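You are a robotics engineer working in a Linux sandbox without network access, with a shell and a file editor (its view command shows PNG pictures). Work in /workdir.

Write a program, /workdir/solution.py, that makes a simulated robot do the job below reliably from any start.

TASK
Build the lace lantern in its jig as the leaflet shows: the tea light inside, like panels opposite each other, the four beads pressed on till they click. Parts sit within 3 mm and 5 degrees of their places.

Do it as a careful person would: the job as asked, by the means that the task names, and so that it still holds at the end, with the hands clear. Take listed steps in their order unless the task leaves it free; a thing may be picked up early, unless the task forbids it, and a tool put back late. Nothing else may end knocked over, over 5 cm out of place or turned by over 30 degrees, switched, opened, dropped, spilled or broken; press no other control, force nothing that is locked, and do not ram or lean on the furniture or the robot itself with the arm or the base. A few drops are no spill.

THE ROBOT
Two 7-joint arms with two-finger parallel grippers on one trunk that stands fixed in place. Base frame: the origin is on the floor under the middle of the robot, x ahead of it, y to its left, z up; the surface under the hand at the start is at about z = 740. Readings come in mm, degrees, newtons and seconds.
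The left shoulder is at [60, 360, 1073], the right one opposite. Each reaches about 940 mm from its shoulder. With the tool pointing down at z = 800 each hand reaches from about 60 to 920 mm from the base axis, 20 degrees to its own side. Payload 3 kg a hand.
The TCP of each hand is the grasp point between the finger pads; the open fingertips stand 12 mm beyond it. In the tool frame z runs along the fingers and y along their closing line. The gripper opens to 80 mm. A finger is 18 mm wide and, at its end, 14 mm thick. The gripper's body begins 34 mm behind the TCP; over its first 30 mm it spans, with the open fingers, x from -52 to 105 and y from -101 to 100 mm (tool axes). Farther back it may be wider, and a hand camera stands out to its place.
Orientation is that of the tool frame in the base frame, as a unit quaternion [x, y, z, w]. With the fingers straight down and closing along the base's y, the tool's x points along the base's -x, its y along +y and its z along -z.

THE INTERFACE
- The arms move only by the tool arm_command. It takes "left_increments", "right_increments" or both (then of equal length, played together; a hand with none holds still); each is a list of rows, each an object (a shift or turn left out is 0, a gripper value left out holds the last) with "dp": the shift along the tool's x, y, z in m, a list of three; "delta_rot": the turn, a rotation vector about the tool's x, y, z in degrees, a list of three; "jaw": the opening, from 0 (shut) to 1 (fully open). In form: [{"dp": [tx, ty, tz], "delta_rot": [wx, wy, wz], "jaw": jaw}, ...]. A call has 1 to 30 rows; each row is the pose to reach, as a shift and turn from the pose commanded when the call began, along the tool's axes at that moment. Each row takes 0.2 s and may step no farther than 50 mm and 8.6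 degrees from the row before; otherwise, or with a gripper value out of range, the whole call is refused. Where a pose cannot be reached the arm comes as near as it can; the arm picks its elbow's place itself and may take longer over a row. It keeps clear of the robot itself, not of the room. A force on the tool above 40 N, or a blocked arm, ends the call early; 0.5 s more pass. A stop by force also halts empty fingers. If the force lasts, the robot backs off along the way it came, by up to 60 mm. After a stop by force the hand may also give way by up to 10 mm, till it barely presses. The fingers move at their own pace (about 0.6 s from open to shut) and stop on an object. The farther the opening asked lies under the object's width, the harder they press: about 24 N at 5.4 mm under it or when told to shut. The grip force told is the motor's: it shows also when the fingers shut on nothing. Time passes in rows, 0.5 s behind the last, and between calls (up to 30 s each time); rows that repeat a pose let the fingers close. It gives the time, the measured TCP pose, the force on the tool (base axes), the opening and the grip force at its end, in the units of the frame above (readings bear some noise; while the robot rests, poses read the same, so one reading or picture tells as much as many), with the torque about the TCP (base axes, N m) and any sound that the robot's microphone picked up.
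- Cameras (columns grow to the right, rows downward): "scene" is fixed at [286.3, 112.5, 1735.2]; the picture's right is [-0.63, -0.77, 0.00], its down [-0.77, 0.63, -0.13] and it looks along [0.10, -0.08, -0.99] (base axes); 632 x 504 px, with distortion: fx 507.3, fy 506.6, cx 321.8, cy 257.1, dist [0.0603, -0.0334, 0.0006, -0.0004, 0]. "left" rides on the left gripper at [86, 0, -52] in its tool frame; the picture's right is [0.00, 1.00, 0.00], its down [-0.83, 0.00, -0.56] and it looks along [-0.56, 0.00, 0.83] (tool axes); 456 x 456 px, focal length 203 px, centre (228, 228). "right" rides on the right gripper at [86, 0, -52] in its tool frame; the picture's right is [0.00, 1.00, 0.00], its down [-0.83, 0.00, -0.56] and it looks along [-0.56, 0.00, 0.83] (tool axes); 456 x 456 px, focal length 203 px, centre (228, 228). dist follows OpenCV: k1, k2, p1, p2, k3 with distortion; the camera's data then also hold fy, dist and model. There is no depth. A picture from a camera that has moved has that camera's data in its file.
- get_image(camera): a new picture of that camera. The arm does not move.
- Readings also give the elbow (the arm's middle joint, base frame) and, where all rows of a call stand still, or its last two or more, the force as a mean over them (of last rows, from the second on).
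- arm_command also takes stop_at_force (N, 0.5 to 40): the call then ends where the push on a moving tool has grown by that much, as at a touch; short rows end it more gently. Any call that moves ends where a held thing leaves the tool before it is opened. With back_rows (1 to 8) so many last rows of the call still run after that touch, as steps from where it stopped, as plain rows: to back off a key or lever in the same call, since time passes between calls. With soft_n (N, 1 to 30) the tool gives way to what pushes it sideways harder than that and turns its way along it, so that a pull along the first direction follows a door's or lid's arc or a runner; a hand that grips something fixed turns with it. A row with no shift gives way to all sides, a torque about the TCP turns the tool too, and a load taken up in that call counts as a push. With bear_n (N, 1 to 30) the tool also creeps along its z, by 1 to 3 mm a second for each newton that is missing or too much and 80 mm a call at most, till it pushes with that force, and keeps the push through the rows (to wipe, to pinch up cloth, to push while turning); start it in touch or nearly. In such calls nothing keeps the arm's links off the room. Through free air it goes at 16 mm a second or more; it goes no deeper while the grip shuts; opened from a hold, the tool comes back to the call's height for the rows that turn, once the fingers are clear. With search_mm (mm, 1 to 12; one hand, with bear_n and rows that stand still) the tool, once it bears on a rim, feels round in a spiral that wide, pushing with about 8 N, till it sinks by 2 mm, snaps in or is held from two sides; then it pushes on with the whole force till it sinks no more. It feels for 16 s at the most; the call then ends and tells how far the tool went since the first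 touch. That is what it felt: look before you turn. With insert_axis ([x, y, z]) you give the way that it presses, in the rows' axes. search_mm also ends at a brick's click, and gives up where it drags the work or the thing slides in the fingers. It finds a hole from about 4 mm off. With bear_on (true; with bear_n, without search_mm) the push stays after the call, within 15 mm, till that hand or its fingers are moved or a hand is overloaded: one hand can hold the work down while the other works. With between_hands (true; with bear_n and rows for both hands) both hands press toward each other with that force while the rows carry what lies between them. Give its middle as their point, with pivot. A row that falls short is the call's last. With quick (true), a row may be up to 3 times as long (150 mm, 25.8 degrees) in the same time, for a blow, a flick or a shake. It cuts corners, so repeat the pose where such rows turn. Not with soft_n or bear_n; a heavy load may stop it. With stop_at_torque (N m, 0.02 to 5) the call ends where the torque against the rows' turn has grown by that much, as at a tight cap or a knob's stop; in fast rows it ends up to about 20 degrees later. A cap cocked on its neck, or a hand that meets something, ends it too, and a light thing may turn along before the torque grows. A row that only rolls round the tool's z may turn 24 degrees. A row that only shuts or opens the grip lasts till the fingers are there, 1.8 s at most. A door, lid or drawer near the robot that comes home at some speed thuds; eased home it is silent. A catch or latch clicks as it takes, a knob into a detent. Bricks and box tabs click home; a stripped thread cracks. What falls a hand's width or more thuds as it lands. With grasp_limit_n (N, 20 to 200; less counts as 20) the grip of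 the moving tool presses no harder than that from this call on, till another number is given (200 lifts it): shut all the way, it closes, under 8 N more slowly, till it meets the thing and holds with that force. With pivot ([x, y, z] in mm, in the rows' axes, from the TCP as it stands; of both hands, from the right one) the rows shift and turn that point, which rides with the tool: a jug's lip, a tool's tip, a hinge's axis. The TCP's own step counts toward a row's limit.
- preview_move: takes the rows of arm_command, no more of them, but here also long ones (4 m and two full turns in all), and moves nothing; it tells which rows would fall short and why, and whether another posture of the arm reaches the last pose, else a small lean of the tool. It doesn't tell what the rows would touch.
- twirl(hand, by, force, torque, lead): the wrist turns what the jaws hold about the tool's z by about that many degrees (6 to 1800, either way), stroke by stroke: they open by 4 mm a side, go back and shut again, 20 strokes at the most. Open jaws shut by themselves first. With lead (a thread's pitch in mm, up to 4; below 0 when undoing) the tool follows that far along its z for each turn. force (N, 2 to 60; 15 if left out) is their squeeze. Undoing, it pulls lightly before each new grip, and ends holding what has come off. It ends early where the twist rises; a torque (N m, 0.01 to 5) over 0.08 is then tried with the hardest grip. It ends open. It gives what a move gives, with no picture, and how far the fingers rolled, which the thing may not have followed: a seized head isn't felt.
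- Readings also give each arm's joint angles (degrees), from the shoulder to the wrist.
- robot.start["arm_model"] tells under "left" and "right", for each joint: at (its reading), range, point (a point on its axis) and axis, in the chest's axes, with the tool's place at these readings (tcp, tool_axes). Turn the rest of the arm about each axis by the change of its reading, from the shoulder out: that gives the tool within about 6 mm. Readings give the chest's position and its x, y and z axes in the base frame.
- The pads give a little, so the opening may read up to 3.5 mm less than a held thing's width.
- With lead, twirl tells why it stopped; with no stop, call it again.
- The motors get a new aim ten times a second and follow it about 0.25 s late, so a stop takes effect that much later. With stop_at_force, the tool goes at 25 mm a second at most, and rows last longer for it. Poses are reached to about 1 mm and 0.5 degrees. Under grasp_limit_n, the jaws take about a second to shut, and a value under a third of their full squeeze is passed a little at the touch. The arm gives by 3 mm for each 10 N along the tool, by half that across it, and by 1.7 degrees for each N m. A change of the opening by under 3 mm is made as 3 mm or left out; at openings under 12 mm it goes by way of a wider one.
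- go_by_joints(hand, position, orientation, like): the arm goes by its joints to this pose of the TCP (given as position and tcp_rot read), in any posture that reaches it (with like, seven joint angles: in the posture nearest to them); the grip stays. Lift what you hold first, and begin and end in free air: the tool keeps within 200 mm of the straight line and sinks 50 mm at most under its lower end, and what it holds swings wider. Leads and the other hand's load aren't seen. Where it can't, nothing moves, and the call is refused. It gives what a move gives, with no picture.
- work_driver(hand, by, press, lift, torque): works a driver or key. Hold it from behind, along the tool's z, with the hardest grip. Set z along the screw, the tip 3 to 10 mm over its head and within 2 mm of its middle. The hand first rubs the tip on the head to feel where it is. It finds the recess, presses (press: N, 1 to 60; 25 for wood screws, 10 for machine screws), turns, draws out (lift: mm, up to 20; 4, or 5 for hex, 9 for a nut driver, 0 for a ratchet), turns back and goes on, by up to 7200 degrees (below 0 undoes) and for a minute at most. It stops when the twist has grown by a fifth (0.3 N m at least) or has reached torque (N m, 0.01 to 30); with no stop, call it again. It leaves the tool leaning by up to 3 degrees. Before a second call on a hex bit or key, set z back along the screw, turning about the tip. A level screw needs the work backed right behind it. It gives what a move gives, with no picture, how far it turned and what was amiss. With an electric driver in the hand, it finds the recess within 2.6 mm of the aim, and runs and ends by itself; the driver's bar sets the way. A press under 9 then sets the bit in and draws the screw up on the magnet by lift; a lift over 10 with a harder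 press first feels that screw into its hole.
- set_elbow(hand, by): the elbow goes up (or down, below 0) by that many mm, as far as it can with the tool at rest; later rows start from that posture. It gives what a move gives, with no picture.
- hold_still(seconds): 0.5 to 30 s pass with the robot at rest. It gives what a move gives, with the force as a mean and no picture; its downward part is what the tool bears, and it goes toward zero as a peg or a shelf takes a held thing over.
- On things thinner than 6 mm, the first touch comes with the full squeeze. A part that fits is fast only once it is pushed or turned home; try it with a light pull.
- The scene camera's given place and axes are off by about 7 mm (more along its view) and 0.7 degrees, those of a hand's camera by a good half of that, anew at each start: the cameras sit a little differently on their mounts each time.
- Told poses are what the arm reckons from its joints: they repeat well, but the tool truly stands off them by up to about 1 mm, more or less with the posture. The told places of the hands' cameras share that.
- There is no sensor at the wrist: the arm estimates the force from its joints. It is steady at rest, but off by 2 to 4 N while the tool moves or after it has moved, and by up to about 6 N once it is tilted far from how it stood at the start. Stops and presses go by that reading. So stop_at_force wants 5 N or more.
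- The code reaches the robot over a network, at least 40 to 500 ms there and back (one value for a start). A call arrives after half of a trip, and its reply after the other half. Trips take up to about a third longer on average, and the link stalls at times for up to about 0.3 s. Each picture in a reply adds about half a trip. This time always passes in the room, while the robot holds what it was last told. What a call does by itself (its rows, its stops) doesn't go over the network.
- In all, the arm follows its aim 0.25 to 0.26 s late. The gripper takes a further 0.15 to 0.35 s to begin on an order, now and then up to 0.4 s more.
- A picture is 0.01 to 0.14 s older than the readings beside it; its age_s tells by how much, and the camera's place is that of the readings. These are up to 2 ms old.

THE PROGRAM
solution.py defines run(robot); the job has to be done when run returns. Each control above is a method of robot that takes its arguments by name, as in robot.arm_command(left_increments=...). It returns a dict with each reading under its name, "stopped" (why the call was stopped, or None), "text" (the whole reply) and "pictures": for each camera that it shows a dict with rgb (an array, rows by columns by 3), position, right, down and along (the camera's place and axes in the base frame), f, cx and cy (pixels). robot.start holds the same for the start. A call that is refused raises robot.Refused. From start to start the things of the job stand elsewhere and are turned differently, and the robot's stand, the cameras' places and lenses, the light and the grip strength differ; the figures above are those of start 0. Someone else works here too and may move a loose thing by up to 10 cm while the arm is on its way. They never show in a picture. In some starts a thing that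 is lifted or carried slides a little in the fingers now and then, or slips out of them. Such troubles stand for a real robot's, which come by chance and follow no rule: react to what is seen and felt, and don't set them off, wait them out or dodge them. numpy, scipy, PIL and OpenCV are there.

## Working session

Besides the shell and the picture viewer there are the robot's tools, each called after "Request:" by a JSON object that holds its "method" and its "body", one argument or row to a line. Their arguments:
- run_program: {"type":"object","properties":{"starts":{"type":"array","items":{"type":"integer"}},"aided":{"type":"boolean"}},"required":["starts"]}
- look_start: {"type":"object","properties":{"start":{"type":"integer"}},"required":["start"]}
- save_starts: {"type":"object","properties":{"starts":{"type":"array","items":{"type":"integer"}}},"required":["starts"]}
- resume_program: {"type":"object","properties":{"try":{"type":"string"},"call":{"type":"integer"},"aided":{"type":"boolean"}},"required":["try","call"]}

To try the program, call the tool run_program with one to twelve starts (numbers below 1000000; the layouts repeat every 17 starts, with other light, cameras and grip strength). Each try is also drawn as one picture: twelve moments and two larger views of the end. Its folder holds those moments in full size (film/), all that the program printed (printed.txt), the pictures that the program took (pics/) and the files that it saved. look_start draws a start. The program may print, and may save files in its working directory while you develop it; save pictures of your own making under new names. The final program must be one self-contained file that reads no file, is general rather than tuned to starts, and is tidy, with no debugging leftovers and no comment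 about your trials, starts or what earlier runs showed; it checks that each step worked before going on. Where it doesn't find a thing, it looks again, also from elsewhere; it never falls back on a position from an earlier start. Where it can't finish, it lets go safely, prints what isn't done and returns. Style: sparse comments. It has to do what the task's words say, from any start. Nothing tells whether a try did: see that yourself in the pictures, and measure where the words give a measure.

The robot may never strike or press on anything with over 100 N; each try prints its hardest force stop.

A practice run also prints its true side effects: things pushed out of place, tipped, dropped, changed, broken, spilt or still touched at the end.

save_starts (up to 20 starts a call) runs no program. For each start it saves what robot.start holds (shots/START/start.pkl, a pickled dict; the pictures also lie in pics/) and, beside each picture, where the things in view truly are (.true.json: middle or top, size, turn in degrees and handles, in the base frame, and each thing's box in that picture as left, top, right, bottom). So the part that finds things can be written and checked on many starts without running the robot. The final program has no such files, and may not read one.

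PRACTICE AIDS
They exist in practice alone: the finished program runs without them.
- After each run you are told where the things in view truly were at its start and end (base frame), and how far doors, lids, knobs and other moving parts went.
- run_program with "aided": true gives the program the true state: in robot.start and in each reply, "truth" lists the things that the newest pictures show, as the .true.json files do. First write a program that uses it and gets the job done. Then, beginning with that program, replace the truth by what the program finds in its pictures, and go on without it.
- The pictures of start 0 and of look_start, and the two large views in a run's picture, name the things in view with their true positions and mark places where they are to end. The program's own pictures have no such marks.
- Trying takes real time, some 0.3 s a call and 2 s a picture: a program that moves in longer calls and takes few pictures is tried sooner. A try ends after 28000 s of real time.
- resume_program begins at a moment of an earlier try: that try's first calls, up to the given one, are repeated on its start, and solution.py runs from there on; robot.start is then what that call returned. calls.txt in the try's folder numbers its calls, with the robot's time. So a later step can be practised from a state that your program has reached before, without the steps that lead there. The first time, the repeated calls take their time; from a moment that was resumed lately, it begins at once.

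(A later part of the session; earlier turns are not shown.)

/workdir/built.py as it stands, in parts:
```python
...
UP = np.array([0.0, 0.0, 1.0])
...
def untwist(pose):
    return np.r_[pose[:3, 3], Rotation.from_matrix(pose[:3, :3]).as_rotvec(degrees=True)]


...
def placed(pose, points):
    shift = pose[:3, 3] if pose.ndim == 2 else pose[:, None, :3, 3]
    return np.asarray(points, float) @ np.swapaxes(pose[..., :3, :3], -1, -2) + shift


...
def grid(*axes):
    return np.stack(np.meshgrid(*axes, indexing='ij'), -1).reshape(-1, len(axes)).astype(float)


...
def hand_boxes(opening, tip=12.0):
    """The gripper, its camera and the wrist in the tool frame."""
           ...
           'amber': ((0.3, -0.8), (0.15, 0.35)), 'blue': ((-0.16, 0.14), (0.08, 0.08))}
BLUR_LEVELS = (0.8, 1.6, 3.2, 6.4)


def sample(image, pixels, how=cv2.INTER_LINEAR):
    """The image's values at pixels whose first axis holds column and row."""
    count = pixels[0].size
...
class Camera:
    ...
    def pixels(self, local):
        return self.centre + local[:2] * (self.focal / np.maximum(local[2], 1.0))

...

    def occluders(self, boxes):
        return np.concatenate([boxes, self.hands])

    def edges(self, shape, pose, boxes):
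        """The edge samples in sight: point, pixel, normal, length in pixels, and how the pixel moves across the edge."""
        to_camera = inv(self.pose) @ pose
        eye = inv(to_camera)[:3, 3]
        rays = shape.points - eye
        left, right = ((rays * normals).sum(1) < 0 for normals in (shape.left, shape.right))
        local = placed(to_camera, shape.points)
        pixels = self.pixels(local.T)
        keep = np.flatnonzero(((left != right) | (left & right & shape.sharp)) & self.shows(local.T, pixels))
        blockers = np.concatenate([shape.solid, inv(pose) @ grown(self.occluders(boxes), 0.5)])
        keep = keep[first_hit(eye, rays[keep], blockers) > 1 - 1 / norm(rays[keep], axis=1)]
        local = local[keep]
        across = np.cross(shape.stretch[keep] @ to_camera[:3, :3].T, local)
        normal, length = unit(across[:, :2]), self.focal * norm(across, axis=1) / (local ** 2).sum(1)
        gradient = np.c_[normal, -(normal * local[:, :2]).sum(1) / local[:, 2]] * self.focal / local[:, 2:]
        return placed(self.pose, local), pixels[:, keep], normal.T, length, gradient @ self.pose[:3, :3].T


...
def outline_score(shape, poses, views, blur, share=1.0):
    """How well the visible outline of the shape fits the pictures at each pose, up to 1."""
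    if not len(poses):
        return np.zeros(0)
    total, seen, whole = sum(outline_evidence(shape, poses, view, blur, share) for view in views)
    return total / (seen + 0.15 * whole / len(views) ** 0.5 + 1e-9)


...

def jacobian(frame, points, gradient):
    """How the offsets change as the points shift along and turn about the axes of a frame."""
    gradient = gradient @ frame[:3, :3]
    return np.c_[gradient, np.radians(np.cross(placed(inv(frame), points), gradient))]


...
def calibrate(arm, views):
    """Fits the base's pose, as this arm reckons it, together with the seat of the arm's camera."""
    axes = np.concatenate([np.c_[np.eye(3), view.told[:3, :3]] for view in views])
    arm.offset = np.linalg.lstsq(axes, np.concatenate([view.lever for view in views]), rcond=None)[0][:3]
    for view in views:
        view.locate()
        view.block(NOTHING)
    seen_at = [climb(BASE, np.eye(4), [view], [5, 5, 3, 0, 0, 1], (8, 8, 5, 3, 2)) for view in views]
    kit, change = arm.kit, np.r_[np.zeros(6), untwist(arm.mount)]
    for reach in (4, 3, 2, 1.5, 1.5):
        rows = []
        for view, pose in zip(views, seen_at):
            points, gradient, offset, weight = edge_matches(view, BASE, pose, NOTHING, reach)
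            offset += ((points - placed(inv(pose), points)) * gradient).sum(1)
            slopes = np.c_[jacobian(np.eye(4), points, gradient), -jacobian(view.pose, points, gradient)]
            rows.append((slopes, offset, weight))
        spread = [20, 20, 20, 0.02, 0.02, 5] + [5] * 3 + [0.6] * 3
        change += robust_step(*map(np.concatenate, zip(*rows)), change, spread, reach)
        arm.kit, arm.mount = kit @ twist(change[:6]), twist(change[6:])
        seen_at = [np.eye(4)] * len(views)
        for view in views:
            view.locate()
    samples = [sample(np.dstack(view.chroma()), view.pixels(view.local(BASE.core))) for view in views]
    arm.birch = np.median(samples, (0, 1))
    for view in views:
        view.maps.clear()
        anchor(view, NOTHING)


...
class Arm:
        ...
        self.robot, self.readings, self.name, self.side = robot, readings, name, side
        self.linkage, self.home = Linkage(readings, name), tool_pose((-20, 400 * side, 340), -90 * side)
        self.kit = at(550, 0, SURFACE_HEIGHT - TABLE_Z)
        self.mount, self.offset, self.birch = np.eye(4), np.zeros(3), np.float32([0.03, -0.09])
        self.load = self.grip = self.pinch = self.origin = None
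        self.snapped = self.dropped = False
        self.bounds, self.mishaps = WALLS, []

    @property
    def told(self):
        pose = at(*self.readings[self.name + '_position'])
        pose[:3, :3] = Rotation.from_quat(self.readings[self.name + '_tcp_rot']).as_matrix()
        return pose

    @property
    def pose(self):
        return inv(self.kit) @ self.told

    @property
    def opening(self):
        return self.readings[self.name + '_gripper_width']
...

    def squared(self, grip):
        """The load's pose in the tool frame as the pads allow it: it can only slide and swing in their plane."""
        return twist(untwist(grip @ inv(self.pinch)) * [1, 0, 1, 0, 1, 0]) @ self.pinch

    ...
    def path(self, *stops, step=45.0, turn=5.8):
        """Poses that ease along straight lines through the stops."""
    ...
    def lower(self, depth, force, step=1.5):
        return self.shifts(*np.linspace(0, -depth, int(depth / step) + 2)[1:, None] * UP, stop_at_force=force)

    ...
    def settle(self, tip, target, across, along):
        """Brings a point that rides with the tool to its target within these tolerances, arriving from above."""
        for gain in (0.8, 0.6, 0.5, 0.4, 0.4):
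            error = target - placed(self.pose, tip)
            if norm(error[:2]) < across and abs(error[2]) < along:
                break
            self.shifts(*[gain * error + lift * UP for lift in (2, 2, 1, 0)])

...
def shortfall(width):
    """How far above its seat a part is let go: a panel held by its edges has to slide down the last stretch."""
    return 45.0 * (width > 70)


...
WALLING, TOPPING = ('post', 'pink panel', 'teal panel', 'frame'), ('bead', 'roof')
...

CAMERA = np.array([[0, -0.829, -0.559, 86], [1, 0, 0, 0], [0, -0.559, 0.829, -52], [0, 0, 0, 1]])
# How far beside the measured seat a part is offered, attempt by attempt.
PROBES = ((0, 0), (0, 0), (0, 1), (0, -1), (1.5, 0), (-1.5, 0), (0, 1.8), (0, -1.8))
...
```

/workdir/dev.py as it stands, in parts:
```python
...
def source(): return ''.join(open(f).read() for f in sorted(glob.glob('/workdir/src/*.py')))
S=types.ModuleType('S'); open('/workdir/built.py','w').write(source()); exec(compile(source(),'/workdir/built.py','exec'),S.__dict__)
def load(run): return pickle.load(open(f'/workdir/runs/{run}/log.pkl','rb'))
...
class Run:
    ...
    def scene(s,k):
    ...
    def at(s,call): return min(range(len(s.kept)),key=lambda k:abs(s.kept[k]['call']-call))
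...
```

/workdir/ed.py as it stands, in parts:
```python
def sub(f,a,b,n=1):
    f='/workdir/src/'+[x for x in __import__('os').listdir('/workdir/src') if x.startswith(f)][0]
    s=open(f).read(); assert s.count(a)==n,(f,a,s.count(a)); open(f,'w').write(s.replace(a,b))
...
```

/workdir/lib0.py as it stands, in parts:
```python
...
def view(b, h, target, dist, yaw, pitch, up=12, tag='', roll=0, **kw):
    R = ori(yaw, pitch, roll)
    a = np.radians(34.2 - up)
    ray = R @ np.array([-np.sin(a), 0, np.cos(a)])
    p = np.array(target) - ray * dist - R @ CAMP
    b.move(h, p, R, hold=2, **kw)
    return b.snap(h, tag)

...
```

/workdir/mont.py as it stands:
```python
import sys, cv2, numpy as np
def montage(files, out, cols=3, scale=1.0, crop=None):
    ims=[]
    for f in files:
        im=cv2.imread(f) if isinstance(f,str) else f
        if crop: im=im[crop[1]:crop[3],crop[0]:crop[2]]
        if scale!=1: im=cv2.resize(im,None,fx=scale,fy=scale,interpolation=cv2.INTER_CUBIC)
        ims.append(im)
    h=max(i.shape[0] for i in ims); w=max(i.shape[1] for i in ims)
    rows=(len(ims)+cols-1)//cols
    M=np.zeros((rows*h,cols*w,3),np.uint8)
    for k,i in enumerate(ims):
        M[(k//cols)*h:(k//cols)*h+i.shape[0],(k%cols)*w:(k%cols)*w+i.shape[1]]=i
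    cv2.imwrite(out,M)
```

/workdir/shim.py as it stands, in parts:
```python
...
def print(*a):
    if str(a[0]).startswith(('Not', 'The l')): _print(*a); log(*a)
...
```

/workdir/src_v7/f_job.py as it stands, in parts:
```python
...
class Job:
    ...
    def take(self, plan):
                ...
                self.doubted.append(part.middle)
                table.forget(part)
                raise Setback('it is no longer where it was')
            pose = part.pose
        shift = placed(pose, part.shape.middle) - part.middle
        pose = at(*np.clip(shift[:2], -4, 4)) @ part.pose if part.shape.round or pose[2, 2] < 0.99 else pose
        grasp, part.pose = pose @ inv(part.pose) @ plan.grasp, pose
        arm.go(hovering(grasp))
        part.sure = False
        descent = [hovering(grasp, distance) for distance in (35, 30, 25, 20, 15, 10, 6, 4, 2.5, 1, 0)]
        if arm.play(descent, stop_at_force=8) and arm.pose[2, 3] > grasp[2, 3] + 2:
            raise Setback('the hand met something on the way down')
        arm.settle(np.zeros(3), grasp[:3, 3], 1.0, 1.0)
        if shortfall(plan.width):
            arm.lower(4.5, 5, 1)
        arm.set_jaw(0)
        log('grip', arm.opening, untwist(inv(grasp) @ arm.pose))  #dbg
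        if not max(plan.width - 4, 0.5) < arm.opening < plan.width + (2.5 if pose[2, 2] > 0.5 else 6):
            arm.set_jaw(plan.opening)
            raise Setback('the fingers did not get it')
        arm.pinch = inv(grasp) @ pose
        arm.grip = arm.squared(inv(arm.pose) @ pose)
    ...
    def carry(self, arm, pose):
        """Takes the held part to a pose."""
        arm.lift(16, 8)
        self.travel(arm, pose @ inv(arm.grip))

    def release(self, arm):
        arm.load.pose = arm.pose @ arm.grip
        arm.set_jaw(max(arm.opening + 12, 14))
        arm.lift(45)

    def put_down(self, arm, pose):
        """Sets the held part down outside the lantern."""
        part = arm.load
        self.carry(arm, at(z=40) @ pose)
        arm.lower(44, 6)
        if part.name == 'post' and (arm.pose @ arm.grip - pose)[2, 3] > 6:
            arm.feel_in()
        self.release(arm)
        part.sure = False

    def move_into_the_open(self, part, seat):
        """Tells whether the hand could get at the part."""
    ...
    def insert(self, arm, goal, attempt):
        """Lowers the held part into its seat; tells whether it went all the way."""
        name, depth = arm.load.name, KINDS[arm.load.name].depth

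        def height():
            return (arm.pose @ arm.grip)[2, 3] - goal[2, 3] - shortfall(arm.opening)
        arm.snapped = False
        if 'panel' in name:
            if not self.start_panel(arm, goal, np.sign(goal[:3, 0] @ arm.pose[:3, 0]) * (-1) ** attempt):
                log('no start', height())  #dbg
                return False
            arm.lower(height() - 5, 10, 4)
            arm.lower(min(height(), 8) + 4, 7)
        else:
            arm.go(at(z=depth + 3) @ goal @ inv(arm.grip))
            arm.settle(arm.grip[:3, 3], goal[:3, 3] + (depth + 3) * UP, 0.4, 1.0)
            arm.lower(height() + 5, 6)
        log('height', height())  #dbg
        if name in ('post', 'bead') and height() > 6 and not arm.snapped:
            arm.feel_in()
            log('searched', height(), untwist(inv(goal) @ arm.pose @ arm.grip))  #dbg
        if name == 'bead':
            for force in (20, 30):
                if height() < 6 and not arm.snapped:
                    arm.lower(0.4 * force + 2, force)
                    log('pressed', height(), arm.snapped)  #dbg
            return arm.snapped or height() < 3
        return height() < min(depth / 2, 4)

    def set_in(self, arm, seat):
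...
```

View /workdir/v/a.png

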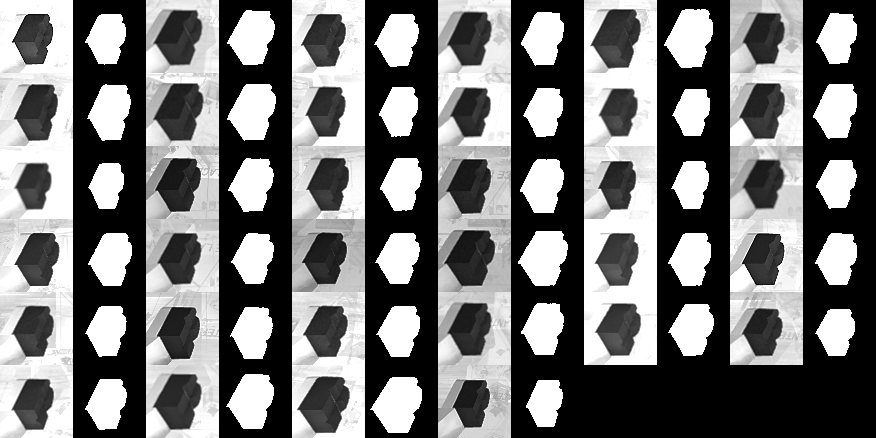

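```bash
cd /workdir; cat ed.py; cp -r src src_v7b; cat > e4.py <<'E'
from ed import *
sub('f_','''CAMERA = np.array([[0, -0.829, -0.559, 86], [1, 0, 0, 0], [0, -0.559, 0.829, -52], [0, 0, 0, 1]])
''','')
sub('b_','''BLUR_LEVELS = (0.8, 1.6, 3.2, 6.4)
''','''BLUR_LEVELS = (0.8, 1.6, 3.2, 6.4)
# In the tool frame: the hand's camera, and the middles of the open finger pads.
CAMERA = np.array([[0, -0.829, -0.559, 86], [1, 0, 0, 0], [0, -0.559, 0.829, -52], [0, 0, 0, 1]])
PADS = np.array([[-0.6, -45.4, 3.1], [-0.6, 45.4, 3.1]])
''')
sub('b_','''    def occluders(self, boxes):
        return np.concatenate([boxes, self.hands])
''','''    def gradient(self, local, normal):
        """How the pixels of local points move along these normals as the points move in the kit frame."""
        slopes = np.c_[normal, -(normal * local[:, :2]).sum(1) / local[:, 2]] * self.focal / local[:, 2:]
        return slopes @ self.pose[:3, :3].T

    def occluders(self, boxes):
        return np.concatenate([boxes, self.hands])
''')
sub('b_','''        gradient = np.c_[normal, -(normal * local[:, :2]).sum(1) / local[:, 2]] * self.focal / local[:, 2:]
        return placed(self.pose, local), pixels[:, keep], normal.T, length, gradient @ self.pose[:3, :3].T
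''','''        return placed(self.pose, local), pixels[:, keep], normal.T, length, self.gradient(local, normal)
''')
sub('b_','''def jacobian(frame, points, gradient):''','''def pad_matches(view, shade):
    """The like for the hand's own black pads, from the brightness that all its pictures share."""
    local, window, offsets = placed(inv(CAMERA @ view.arm.mount), PADS), grid(range(-36, 37), range(-36, 37)), []
    for pixel in view.pixels(local.T).T:
        values = sample(shade, (pixel + window).T)
        offsets.append(window[values < np.percentile(values, (10, 60)) @ (0.6, 0.4)].mean(0))
    local, normal = np.repeat(local, 2, 0), np.tile(np.eye(2), (2, 1))
    return placed(view.pose, local), view.gradient(local, normal), np.ravel(offsets), np.full(4, PAD_WEIGHT)


PAD_WEIGHT = 100.0


def jacobian(frame, points, gradient):''')
sub('b_','''    for reach in (4, 3, 2, 1.5, 1.5):
        rows = []
''','''    shade = np.float32(np.percentile([view.rgb.mean(2) for view in views], 75, axis=0))
    for reach in (4, 4, 3, 2, 1.5, 1.5):
        points, gradient, offset, weight = pad_matches(views[0], shade)
        rows = [(np.c_[np.zeros((4, 6)), -jacobian(views[0].pose, points, gradient)], offset, weight)]
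''')
E
python3 e4.py; cat > t62.py <<'E'
from dev import *
import os,json
def truthB(n):
    tr=[]
    for f in glob.glob(f'/workdir/shots/{n%17}/pics/*.true.json'):
        d=json.load(open(f)); tr+=d if isinstance(d,list) else d.get('things',d.get('truth'))
    B=np.array([t['centre'] for t in tr if 'frame' in t['name']][0],float)+[110,-230,0]; B[2]=766
    return B
res={w:[] for w in (0,20,100,500)}
for d in sorted(glob.glob('runs/03[23]_*')):
    R=Run(os.path.basename(d)); n=int(d.split('start')[1]); B=truthB(n)
    for name in ('left','right'):
        line=f'{n} {name[0]}'
        for w in res:
            e,job,views,part=R.scene(0); arm=[a for a in job.arms if a.name==name][0]
            vs=[v for v in views if v.arm is arm]
            for v in vs: v.lever=v.told[:3,3]-(np.array([h for a,h in v.told_hands if a is arm][0][6])@S.inv(S.hand_boxes(80)[6]))[:3,3]
            old=arm.kit,arm.mount
            arm.kit=arm.kit@S.at(3,-3,2,.3); arm.mount=np.eye(4); S.PAD_WEIGHT=w
            S.calibrate(arm,vs)
            own=np.sqrt(np.mean([S.norm(v.own_error[:3,3])**2 for v in vs]))
            shade=np.float32(np.percentile([v.rgb.mean(2) for v in vs],75,axis=0))
            off=S.pad_matches(vs[0],shade)[2]
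            k=S.untwist(arm.kit)[:3]-B; sc=S.outline_score(S.BASE,np.eye(4)[None],vs,1.2)[0]
            res[w].append(np.r_[k,own,sc,(off[0]+off[2])/4,(off[1]+off[3])/4,(off[2]-off[0])/4])
            if w in(0,100): line+=f' | {res[w][-1].round(2)}'
        print(' '.join(line.split()),flush=True)
for w,r in res.items(): print(w,np.mean(r,0),np.std(r,0))
E
timeout 570 python3 t62.py
```

```text
def sub(f,a,b,n=1):
    f='/workdir/src/'+[x for x in __import__('os').listdir('/workdir/src') if x.startswith(f)][0]
    s=open(f).read(); assert s.count(a)==n,(f,a,s.count(a)); open(f,'w').write(s.replace(a,b))
def between(f,a,b,new):
    f='/workdir/src/'+[x for x in __import__('os').listdir('/workdir/src') if x.startswith(f)][0]
    s=open(f).read(); i=s.index(a); j=s.index(b,i+1) if b else len(s); open(f,'w').write(s[:i]+new+s[j:])
54 l | [-0.24 1.3 -0.15 0.13 0.78 0.21 -0.13 -0.13] | [-0.22 1.26 -0.19 0.16 0.78 -0.01 -0.03 -0.03]
54 r | [-0.2 -0.05 -0.4 0.21 0.76 -0.25 -0.59 -0.39] | [-0.21 -0.09 0.03 0.23 0.77 -0.01 -0.01 -0. ]
57 l | [ 0.23 -0.35 0.39 0.21 0.78 -0.58 0.52 -0.12] | [ 0.23 -0.33 0.29 0.3 0.78 0.01 0.01 -0. ]
57 r | [ 0.08 0.1 0.38 0.26 0.77 -0.52 -0.3 -0.13] | [ 0.07 0.12 0.48 0.3 0.77 -0.02 -0.01 0.01]
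60 l | [-1.07 -0.56 -0.25 0.2 0.79 0.02 -0.42 0.05] | [-1.03 -0.55 -0.2 0.23 0.79 -0. 0.03 0. ]
60 r | [-0.13 -0.69 -0.47 0.26 0.76 0.4 -0.56 -0.03] | [-0.18 -0.77 0.07 0.3 0.76 -0.02 -0. 0.02]
61 l | [ 0.82 0.39 -2.61 0.52 0.79 1.13 -0.12 -0.8 ] | [ 0.66 0.07 -2.53 0.66 0.79 0. 0. -0.02]
61 r | [ 0.19 0.43 -0.12 0.18 0.77 0.37 -0.11 -0.12] | [ 0.18 0.36 0.19 0.2 0.77 -0.02 -0. 0.01]
64 l | [-0.5 0.11 0.15 0.15 0.78 0.34 0.12 0.12] | [-0.49 0.02 -0.09 0.22 0.78 -0.02 -0.02 -0.02]
64 r | [ 0.06 0.61 1.05 0.19 0.76 -0.25 0.06 -0.26] | [ 0.02 0.61 1.21 0.22 0.77 -0. 0.01 0. ]
65 l | [-0.31 -0.03 0.07 0.21 0.76 0.32 -0.03 -0.49] | [-0.3 -0.09 0.36 0.28 0.76 -0.01 0.07 -0. ]
65 r | [ 0.07 0.45 0.54 0.23 0.77 -0.29 -0.49 -0.19] | [0.05 0.44 0.78 0.26 0.77 0.01 0. 0. ]
66 l | [-1.09 -0.19 0.65 0.29 0.75 0.3 0.45 0.44] | [-1.14 -0.29 0.1 0.41 0.75 0.01 0.01 -0. ]
66 r | [ 0.03 -0.07 -0.32 0.21 0.78 -0.27 0.09 0.05] | [ 0.01 -0.02 -0.44 0.23 0.78 0.01 -0. 0.01]
67 l | [ 0.76 -0.43 -0.93 0.24 0.78 1.02 -0.67 -0.74] | [ 0.75 -0.6 -0.77 0.45 0.78 -0. 0.01 -0.02]
67 r | [ 0.19 0.88 0.88 0.39 0.78 -0.28 0.7 0.23] | [ 0.19 0.89 0.64 0.44 0.78 -0.02 0.07 0.02]
100 l | [ 0.13 1.14 0.17 0.34 0.78 0.22 0.2 -0.06] | [ 0.12 1.05 -0.19 0.37 0.78 0.02 -0.1 -0.04]
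100 r | [-0.35 -0.23 0.45 0.25 0.74 -0.36 -0.53 -0.42] | [-0.38 -0.21 0.8 0.28 0.74 -0.01 0. -0.02]
101 l | [ 1.1 -0.84 -0.51 0.63 0.79 1.74 0.29 -0.61] | [ 0.73 -1.08 -0.35 0.75 0.79 0.02 0.01 0.03]
101 r | [ 0.5 0.27 -0.24 0.19 0.78 -0.05 -0.05 -0.56] | [0.5 0.3 0.15 0.27 0.78 0.02 0. 0. ]
102 l | [ 0.41 0.19 0.38 0.23 0.79 0.12 0.05 -0.01] | [ 0.42 0.16 0.21 0.25 0.79 -0. -0.03 -0.01]
102 r | [-0.17 -0.48 -0.09 0.16 0.79 -0.01 -0.04 0.05] | [-0.16 -0.47 -0.17 0.17 0.79 -0.03 -0.09 0.01]
103 l | [-0.35 0.67 0.07 0.2 0.78 0.32 0.37 0.14] | [-0.37 0.63 -0.13 0.22 0.78 0.01 0.03 0.01]
103 r | [-0.58 0.43 -0.45 0.23 0.79 0.46 0.23 -0.01] | [-0.6 0.38 -0.27 0.26 0.79 -0.03 -0.01 -0.01]
104 l | [ 0.26 0.27 -0.08 0.21 0.78 -0.1 -0.02 -0.07] | [ 0.27 0.26 -0.09 0.23 0.78 -0.01 -0.03 0.01]
104 r | [ 0.02 0.17 0.09 0.18 0.79 0.09 0.79 -0.04] | [-0.04 0.16 -0.02 0.27 0.79 0.01 0.02 -0.01]
105 l | [ 0.55 0.14 -1.07 0.21 0.78 0.04 -0.1 -0.4 ] | [ 0.55 0.09 -1. 0.35 0.78 0.01 0.02 -0.01]
105 r | [-0.11 -0.41 -2.01 0.61 0.78 -1.58 -0.92 -1.07] | [-0.15 -0.23 -1.74 0.74 0.78 0.01 -0.02 -0.01]
106 l | [-0.04 0.12 -0.79 0.25 0.78 0.16 -0.75 -0.66] | [ 0.04 0.14 -0.11 0.34 0.78 -0.01 -0.02 -0.01]
106 r | [-0.41 0.06 -0.51 0.24 0.78 -0.48 0.7 -0.33] | [-0.5 0.21 -0.64 0.32 0.78 0.01 0.01 -0.03]
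107 l | [-0.2 -0.29 0.11 0.18 0.78 0.12 0.14 -0.17] | [-0.18 -0.42 -0.22 0.3 0.78 -0.01 0.01 0.01]
107 r | [ 1.08 -0.16 -0.59 0.34 0.77 -1. -1.17 -0.8 ] | [ 0.99 -0.11 0.06 0.46 0.77 0.01 0.01 0.01]
108 l | [ 0.06 -0.11 -0.23 0.16 0.78 -0.07 0.05 -0.07] | [ 0.06 -0.13 -0.27 0.18 0.78 -0. 0. -0.01]
108 r | [-0.12 0.88 -0.27 0.16 0.78 -0.17 -0.13 -0.32] | [-0.16 0.9 -0.03 0.23 0.79 0.01 0. -0.01]
0 [ 0.02  0.11 -0.2   0.25  0.78  0.03 -0.07 -0.23] [0.49 0.5  0.71 0.12 0.01 0.57 0.45 0.33]
20 [-0.01  0.09 -0.09  0.31  0.78 -0.    0.01 -0.01] [0.46 0.51 0.64 0.15 0.01 0.01 0.03 0.02]
100 [-0.01  0.08 -0.12  0.32  0.78 -0.   -0.   -0.  ] [0.46 0.51 0.67 0.15 0.01 0.01 0.03 0.02]
500 [-0.01  0.08 -0.13  0.33  0.78  0.   -0.    0.  ] [0.46 0.51 0.69 0.14 0.01 0.01 0.02 0.02]
```

```bash
cd /workdir; cat > t63.py <<'E'
from dev import *
import os,json,re
src=source()
def variant(a,b):
    M=types.ModuleType('M'); assert a in src; exec(src.replace(a,b),M.__dict__); M.log=lambda *a:None; return M
exec(open('t62.py').read().split('res=')[0])
Ms={'base':S,'tilt':variant('[20, 20, 20, 0.02, 0.02, 5]','[20, 20, 20, 0.5, 0.5, 5]')}
for n,name in ((105,'right'),(101,'left'),(61,'left'),(67,'left'),(107,'right'),(102,'left'),(66,'left')):
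    R=Run(f'03[23]_start{n}'); B=truthB(n)
    for key,M in Ms.items():
        e,job,views,part=R.scene(0); arm=[a for a in job.arms if a.name==name][0]
        vs=[v for v in views if v.arm is arm]
        for v in vs: v.lever=v.told[:3,3]-(np.array([h for a,h in v.told_hands if a is arm][0][6])@S.inv(S.hand_boxes(80)[6]))[:3,3]
        arm.kit=arm.kit@S.at(3,-3,2,.3); arm.mount=np.eye(4)
        M.calibrate(arm,vs)
        own=np.sqrt(np.mean([S.norm(v.own_error[:3,3])**2 for v in vs]))
        print(n,name,key,S.untwist(arm.kit)-np.r_[B,0,0,0],S.untwist(arm.mount),'own %.2f'%own,'offset',arm.offset)
        if n==105:
            for v in vs: print('    ',v.pose[:3,3].round(),v.pose[:3,:3]@v.own_error[:3,3])
E
python3 t63.py
```

```text
105 right base [-0.15 -0.23 -1.74  0.01 -0.   -0.07] [-2.27  1.58  0.78  0.28  0.61 -0.05] own 0.74 offset [-0.01 -0.27  0.27]
     [ -76. -237.  434.] [-0.25  0.23 -0.03]
     [ -31. -234.  310.] [ 0.14  0.19 -0.06]
     [  60. -169.  308.] [-0.31  0.3  -0.05]
     [-31. -94. 310.] [ 0.07  0.17 -0.32]
     [-30.  59. 231.] [-0.45 -0.34 -0.78]
     [-158.   -5.  180.] [ 0.67 -1.22 -0.23]
     [-20. -67. 230.] [ 0.16  0.27 -0.69]
     [-148. -185.  268.] [ 0.6  -0.14 -0.08]
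105 right tilt [-0.25 -0.18 -1.83  0.4  -0.59 -0.07] [-2.35  1.58  0.77  0.27  0.64 -0.08] own 0.68 offset [-0.01 -0.27  0.27]
     [ -71. -234.  437.] [-0.25  0.21 -0.02]
     [ -27. -232.  312.] [ 0.2   0.1  -0.01]
     [  63. -167.  308.] [-0.23  0.33 -0.03]
     [-27. -92. 311.] [ 0.06  0.17 -0.28]
     [-28.  61. 231.] [-0.5  -0.25 -0.81]
     [-156.   -4.  182.] [ 0.35 -1.08 -0.21]
     [-18. -66. 231.] [ 0.13  0.28 -0.65]
     [-145. -183.  270.] [ 0.59 -0.26 -0.09]
101 left base [ 0.73 -1.08 -0.35 -0.   -0.01 -0.47] [ 1.55 -2.47  0.16 -0.08 -0.27  0.12] own 0.75 offset [ 1.31  1.49 -0.76]
101 left tilt [ 0.76 -0.99 -0.28 -0.2  -0.59 -0.46] [ 1.54 -2.48  0.19 -0.1  -0.26  0.14] own 0.72 offset [ 1.31  1.49 -0.76]
61 left base [ 0.66  0.07 -2.53 -0.   -0.    0.1 ] [-6.94 -3.01  4.36  0.48  0.14 -0.16] own 0.66 offset [ 1.75  0.1  -0.64]
61 left tilt [ 0.62  0.07 -2.68 -0.17 -0.54  0.15] [-6.99 -3.02  4.36  0.47  0.16 -0.17] own 0.60 offset [ 1.75  0.1  -0.64]
67 left base [ 0.75 -0.6  -0.77 -0.01 -0.    0.  ] [-2.43 -2.91  0.69  0.05 -0.65  0.15] own 0.45 offset [ 0.43 -1.45 -0.09]
67 left tilt [ 0.77 -0.62 -0.8  -0.36 -0.25  0.  ] [-2.42 -2.95  0.67  0.04 -0.67  0.15] own 0.41 offset [ 0.43 -1.45 -0.09]
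107 right base [ 0.99 -0.11  0.06  0.   -0.    0.1 ] [ 0.15  1.08  6.23 -0.42  0.02  0.2 ] own 0.46 offset [ 0.09 -0.26  0.4 ]
107 right tilt [ 0.97 -0.12  0.03  0.31 -0.27  0.16] [ 0.08  1.09  6.25 -0.42  0.04  0.18] own 0.42 offset [ 0.09 -0.26  0.4 ]
102 left base [ 0.42  0.16  0.21 -0.   -0.    0.09] [ 3.76 -1.66 -2.22  0.02  0.14 -0.24] own 0.25 offset [-1.92 -1.24 -1.01]
102 left tilt [ 0.41  0.16  0.2  -0.2  -0.1   0.09] [ 3.77 -1.67 -2.24  0.02  0.14 -0.24] own 0.24 offset [-1.92 -1.24 -1.01]
66 left base [-1.14 -0.29  0.1  -0.    0.   -0.12] [-0.71  2.42 -9.56  0.48  0.12 -0.18] own 0.41 offset [ 1.59  1.7  -0.42]
66 left tilt [-1.13 -0.27  0.15 -0.08  0.21 -0.19] [-0.65  2.35 -9.54  0.46  0.1  -0.16] own 0.41 offset [ 1.59  1.7  -0.42]
```

```bash
cd /workdir; cat > t64.py <<'E'
from dev import *
import os
for d in sorted(glob.glob('runs/03[23]_*')):
    R=Run(os.path.basename(d)); seen={}
    for c in R.calls[:60]:
        for cam,p in c[2]['pictures'].items():
            if cam!='scene': seen[cam]={k:v for k,v in p.items() if k not in('position','right','down','along','number','age_s')}
    print(d,seen)
E
python3 t64.py | head -5; cat runs/033_start105/pics/001_*.json | head -50
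```

```text
runs/032_start54 {'left': {'f': 203.4, 'cx': 228.0, 'cy': 228.0}, 'right': {'f': 203.4, 'cx': 228.0, 'cy': 228.0}}
runs/032_start57 {'left': {'f': 203.4, 'cx': 228.0, 'cy': 228.0}, 'right': {'f': 203.4, 'cx': 228.0, 'cy': 228.0}}
runs/032_start60 {'left': {'f': 203.4, 'cx': 228.0, 'cy': 228.0}, 'right': {'f': 203.4, 'cx': 228.0, 'cy': 228.0}}
runs/032_start61 {'left': {'f': 203.4, 'cx': 228.0, 'cy': 228.0}, 'right': {'f': 203.4, 'cx': 228.0, 'cy': 228.0}}
runs/032_start64 {'left': {'f': 203.4, 'cx': 228.0, 'cy': 228.0}, 'right': {'f': 203.4, 'cx': 228.0, 'cy': 228.0}}cat: 'runs/033_start105/pics/001_*.json': No such file or directory
```

```bash
cd /workdir; cat > t65.py <<'E'
from dev import *
import os,json,re
exec(open('t62.py').read().split('res=')[0])
for n,name in ((105,'right'),(101,'left'),(61,'left'),(107,'right'),(102,'left')):
    R=Run(f'03[23]_start{n}'); B=truthB(n); line=''
    for df,dx,dy in ((0,0,0),(2,0,0),(-2,0,0),(0,3,0),(0,-3,0),(0,0,3),(0,0,-3)):
        e,job,views,part=R.scene(0); arm=[a for a in job.arms if a.name==name][0]
        vs=[v for v in views if v.arm is arm]
        for v in vs:
            v.lever=v.told[:3,3]-(np.array([h for a,h in v.told_hands if a is arm][0][6])@S.inv(S.hand_boxes(80)[6]))[:3,3]
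            v.focal+=df; v.centre=v.centre+np.float32([[dx],[dy]])
        S.calibrate(arm,vs)
        own=np.sqrt(np.mean([S.norm(v.own_error[:3,3])**2 for v in vs]))
        line+=f' {df},{dx},{dy}: {own:.2f} z{arm.kit[2,3]-766:.1f}'
    print(n,name,line)
E
python3 t65.py
```

```text
105 right  0,0,0: 0.74 z-1.6 2,0,0: 0.83 z-1.9 -2,0,0: 0.79 z-0.6 0,3,0: 0.67 z-0.3 0,-3,0: 0.63 z-4.0 0,0,3: 0.74 z-2.2 0,0,-3: 0.83 z-0.5
101 left  0,0,0: 0.75 z-0.3 2,0,0: 0.92 z-0.5 -2,0,0: 0.71 z0.3 0,3,0: 0.94 z-2.2 0,-3,0: 0.74 z1.0 0,0,3: 0.87 z-0.7 0,0,-3: 0.78 z0.4
61 left  0,0,0: 0.66 z-2.5 2,0,0: 0.76 z-2.9 -2,0,0: 0.72 z-1.6 0,3,0: 0.80 z-4.7 0,-3,0: 0.72 z-0.9 0,0,3: 0.70 z-3.0 0,0,-3: 0.75 z-1.5
107 right  0,0,0: 0.45 z0.1 2,0,0: 0.55 z-0.6 -2,0,0: 0.50 z1.0 0,3,0: 0.65 z1.1 0,-3,0: 0.79 z-1.6 0,0,3: 0.52 z-0.7 0,0,-3: 0.58 z1.2
102 left  0,0,0: 0.25 z0.2 2,0,0: 0.43 z-0.3 -2,0,0: 0.41 z0.9 0,3,0: 0.77 z-1.4 0,-3,0: 0.62 z1.5 0,0,3: 0.45 z-0.6 0,0,-3: 0.46 z1.0
```

```bash
cd /workdir; cat > t66.py <<'E'
from dev import *
import os
allr=[]
for d in sorted(glob.glob('runs/03[123]_*')):
    R=Run(os.path.basename(d)); st={}; hist=[]; out=[]
    for c in R.calls:
        if c[0] not in('get_image','preview_move'): st=dict(st,**c[2])
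        hist.append(st)
    for k,c in enumerate(R.calls):
        if c[0]=='arm_command' and c[1].get('stop_at_force')==8:
            h='left' if abs(hist[k]['left_position'][2]-hist[k-1]['left_position'][2])>10 else 'right'
            j=k+1
            while j<len(hist)-1 and hist[j][h+'_gripper_width']>hist[k][h+'_gripper_width']-3: j+=1
            F=lambda i:hist[i][h+'_contact_force'][2]
            r=(F(k)-F(k-1),F(j-1)-F(k-1),F(j)-F(k-1),j-k-1,hist[j][h+'_position'][2],hist[j][h+'_gripper_width'])
            allr.append(r)
            if max(r[:3])>4.5 or r[3]>2: print(d,k+1,h,np.array(r),bool(c[2]['stopped']))
allr=np.array(allr); print(len(allr)); print(np.percentile(allr,[1,10,50,90,97,99],axis=0))
E
python3 t66.py
```

```text
runs/032_start60 333 left [  2.    2.    5.3   0.  761.8  26.3] False
runs/032_start65 469 left [  4.8   4.8   4.8   0.  760.9  14.5] False
runs/032_start67 332 left [  4.9   4.9   5.2   0.  761.   26.2] False
runs/033_start105 439 right [  3.2  15.2   2.5   5.  760.8  22.3] False
385
[[ -2.25  -2.25  -2.33   0.   756.28   1.4 ]
 [ -1.    -0.96  -0.9    0.   761.04   1.5 ]
 [  0.5    0.5    0.5    0.   795.3   14.8 ]
 [  1.86   1.8    2.     0.   846.6   26.2 ]
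 [  2.5    2.5    2.75   1.   850.64  36.25]
 [  3.26   3.6    3.93   1.   856.12  36.42]]
```

```bash
cd /workdir; cat > e4.py <<'E'
from ed import *
sub('b_','''np.full(4, PAD_WEIGHT)


PAD_WEIGHT = 100.0
''','''np.full(4, 50.0)
''')
sub('d_','''    def squared(self, grip):''','''    @property
    def bearing(self):
        return self.readings[self.name + '_contact_force'][2]

    def squared(self, grip):''')
sub('f_','''        part.sure = False
        descent = [hovering''','''        part.sure, unloaded = False, arm.bearing
        descent = [hovering''')
sub('f_','''        arm.settle(np.zeros(3), grasp[:3, 3], 1.0, 1.0)
''','''        for relief in (0, 1.5, 2.5):
            arm.settle(np.zeros(3), grasp[:3, 3] + relief * UP, 1.0, 1.0)
            if arm.bearing < unloaded + 4:
                break
''')
sub('f_','''        part = arm.load
        self.carry(arm, at(z=40) @ pose)
        arm.lower(44, 6)
        if part.name == 'post' and (arm.pose @ arm.grip - pose)[2, 3] > 6:
''','''        part, arm.grip = arm.load, arm.squared(arm.grip)
        self.carry(arm, at(z=40) @ pose)
        arm.lower(44, 6)
        if part.name in WALLING and (arm.pose @ arm.grip - pose)[2, 3] > 10:
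''')
sub('f_','''        return height() < min(depth / 2, 4)
''','''        return height() < (20 if 'panel' in name else min(depth / 2, 4))
''')
sub('f_','''        self.release(arm)
        part.pose, part.sure = plan.goal, False
        if shortfall(plan.width) or (name == 'bead' and not arm.snapped):
''','''        self.release(arm)
        proud, part.pose, part.sure = (part.pose - seat)[2, 3] > 3, plan.goal, False
        if ('panel' in name and proud) or (name == 'bead' and not arm.snapped):
''')
E
python3 e4.py; python3 build.py; grep -n "def press_home" -A 14 src/f_job.py
```

```text
1992 lines
391:    def press_home(self, arm, part):
392-        """Pushes a bead that sits on its pin, or a panel that stands in its grooves, home with the fingertips."""
393-        bead, heading = part.name == 'bead', np.degrees(np.arctan2(*part.pose[1::-1, 1]))
394-        top = placed(part.pose, 2 * part.shape.middle)
395-        tips = np.array([tool_pose(top + (17 if bead else 17 + shortfall(75)) * UP, heading + yaw) for yaw in range(0, 360, 45 if bead else 180)])
396-        tip = tips[np.argmin(arm.strain(tips))]
397-        self.travel(arm, at(z=20) @ tip, 0)
398-        arm.go(tip, step=8)
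399-        for force in (20, 32) if bead else (7,):
400-            if not arm.snapped:
401-                arm.lower(arm.pose[2, 3] - top[2] - 12 + 0.4 * force, force)
402-        arm.lift(45)
403-
404-    def fetch(self, name, seat):
405-        """Takes the handiest part of a kind, and gives the plan for it; or else makes one handier."""
```

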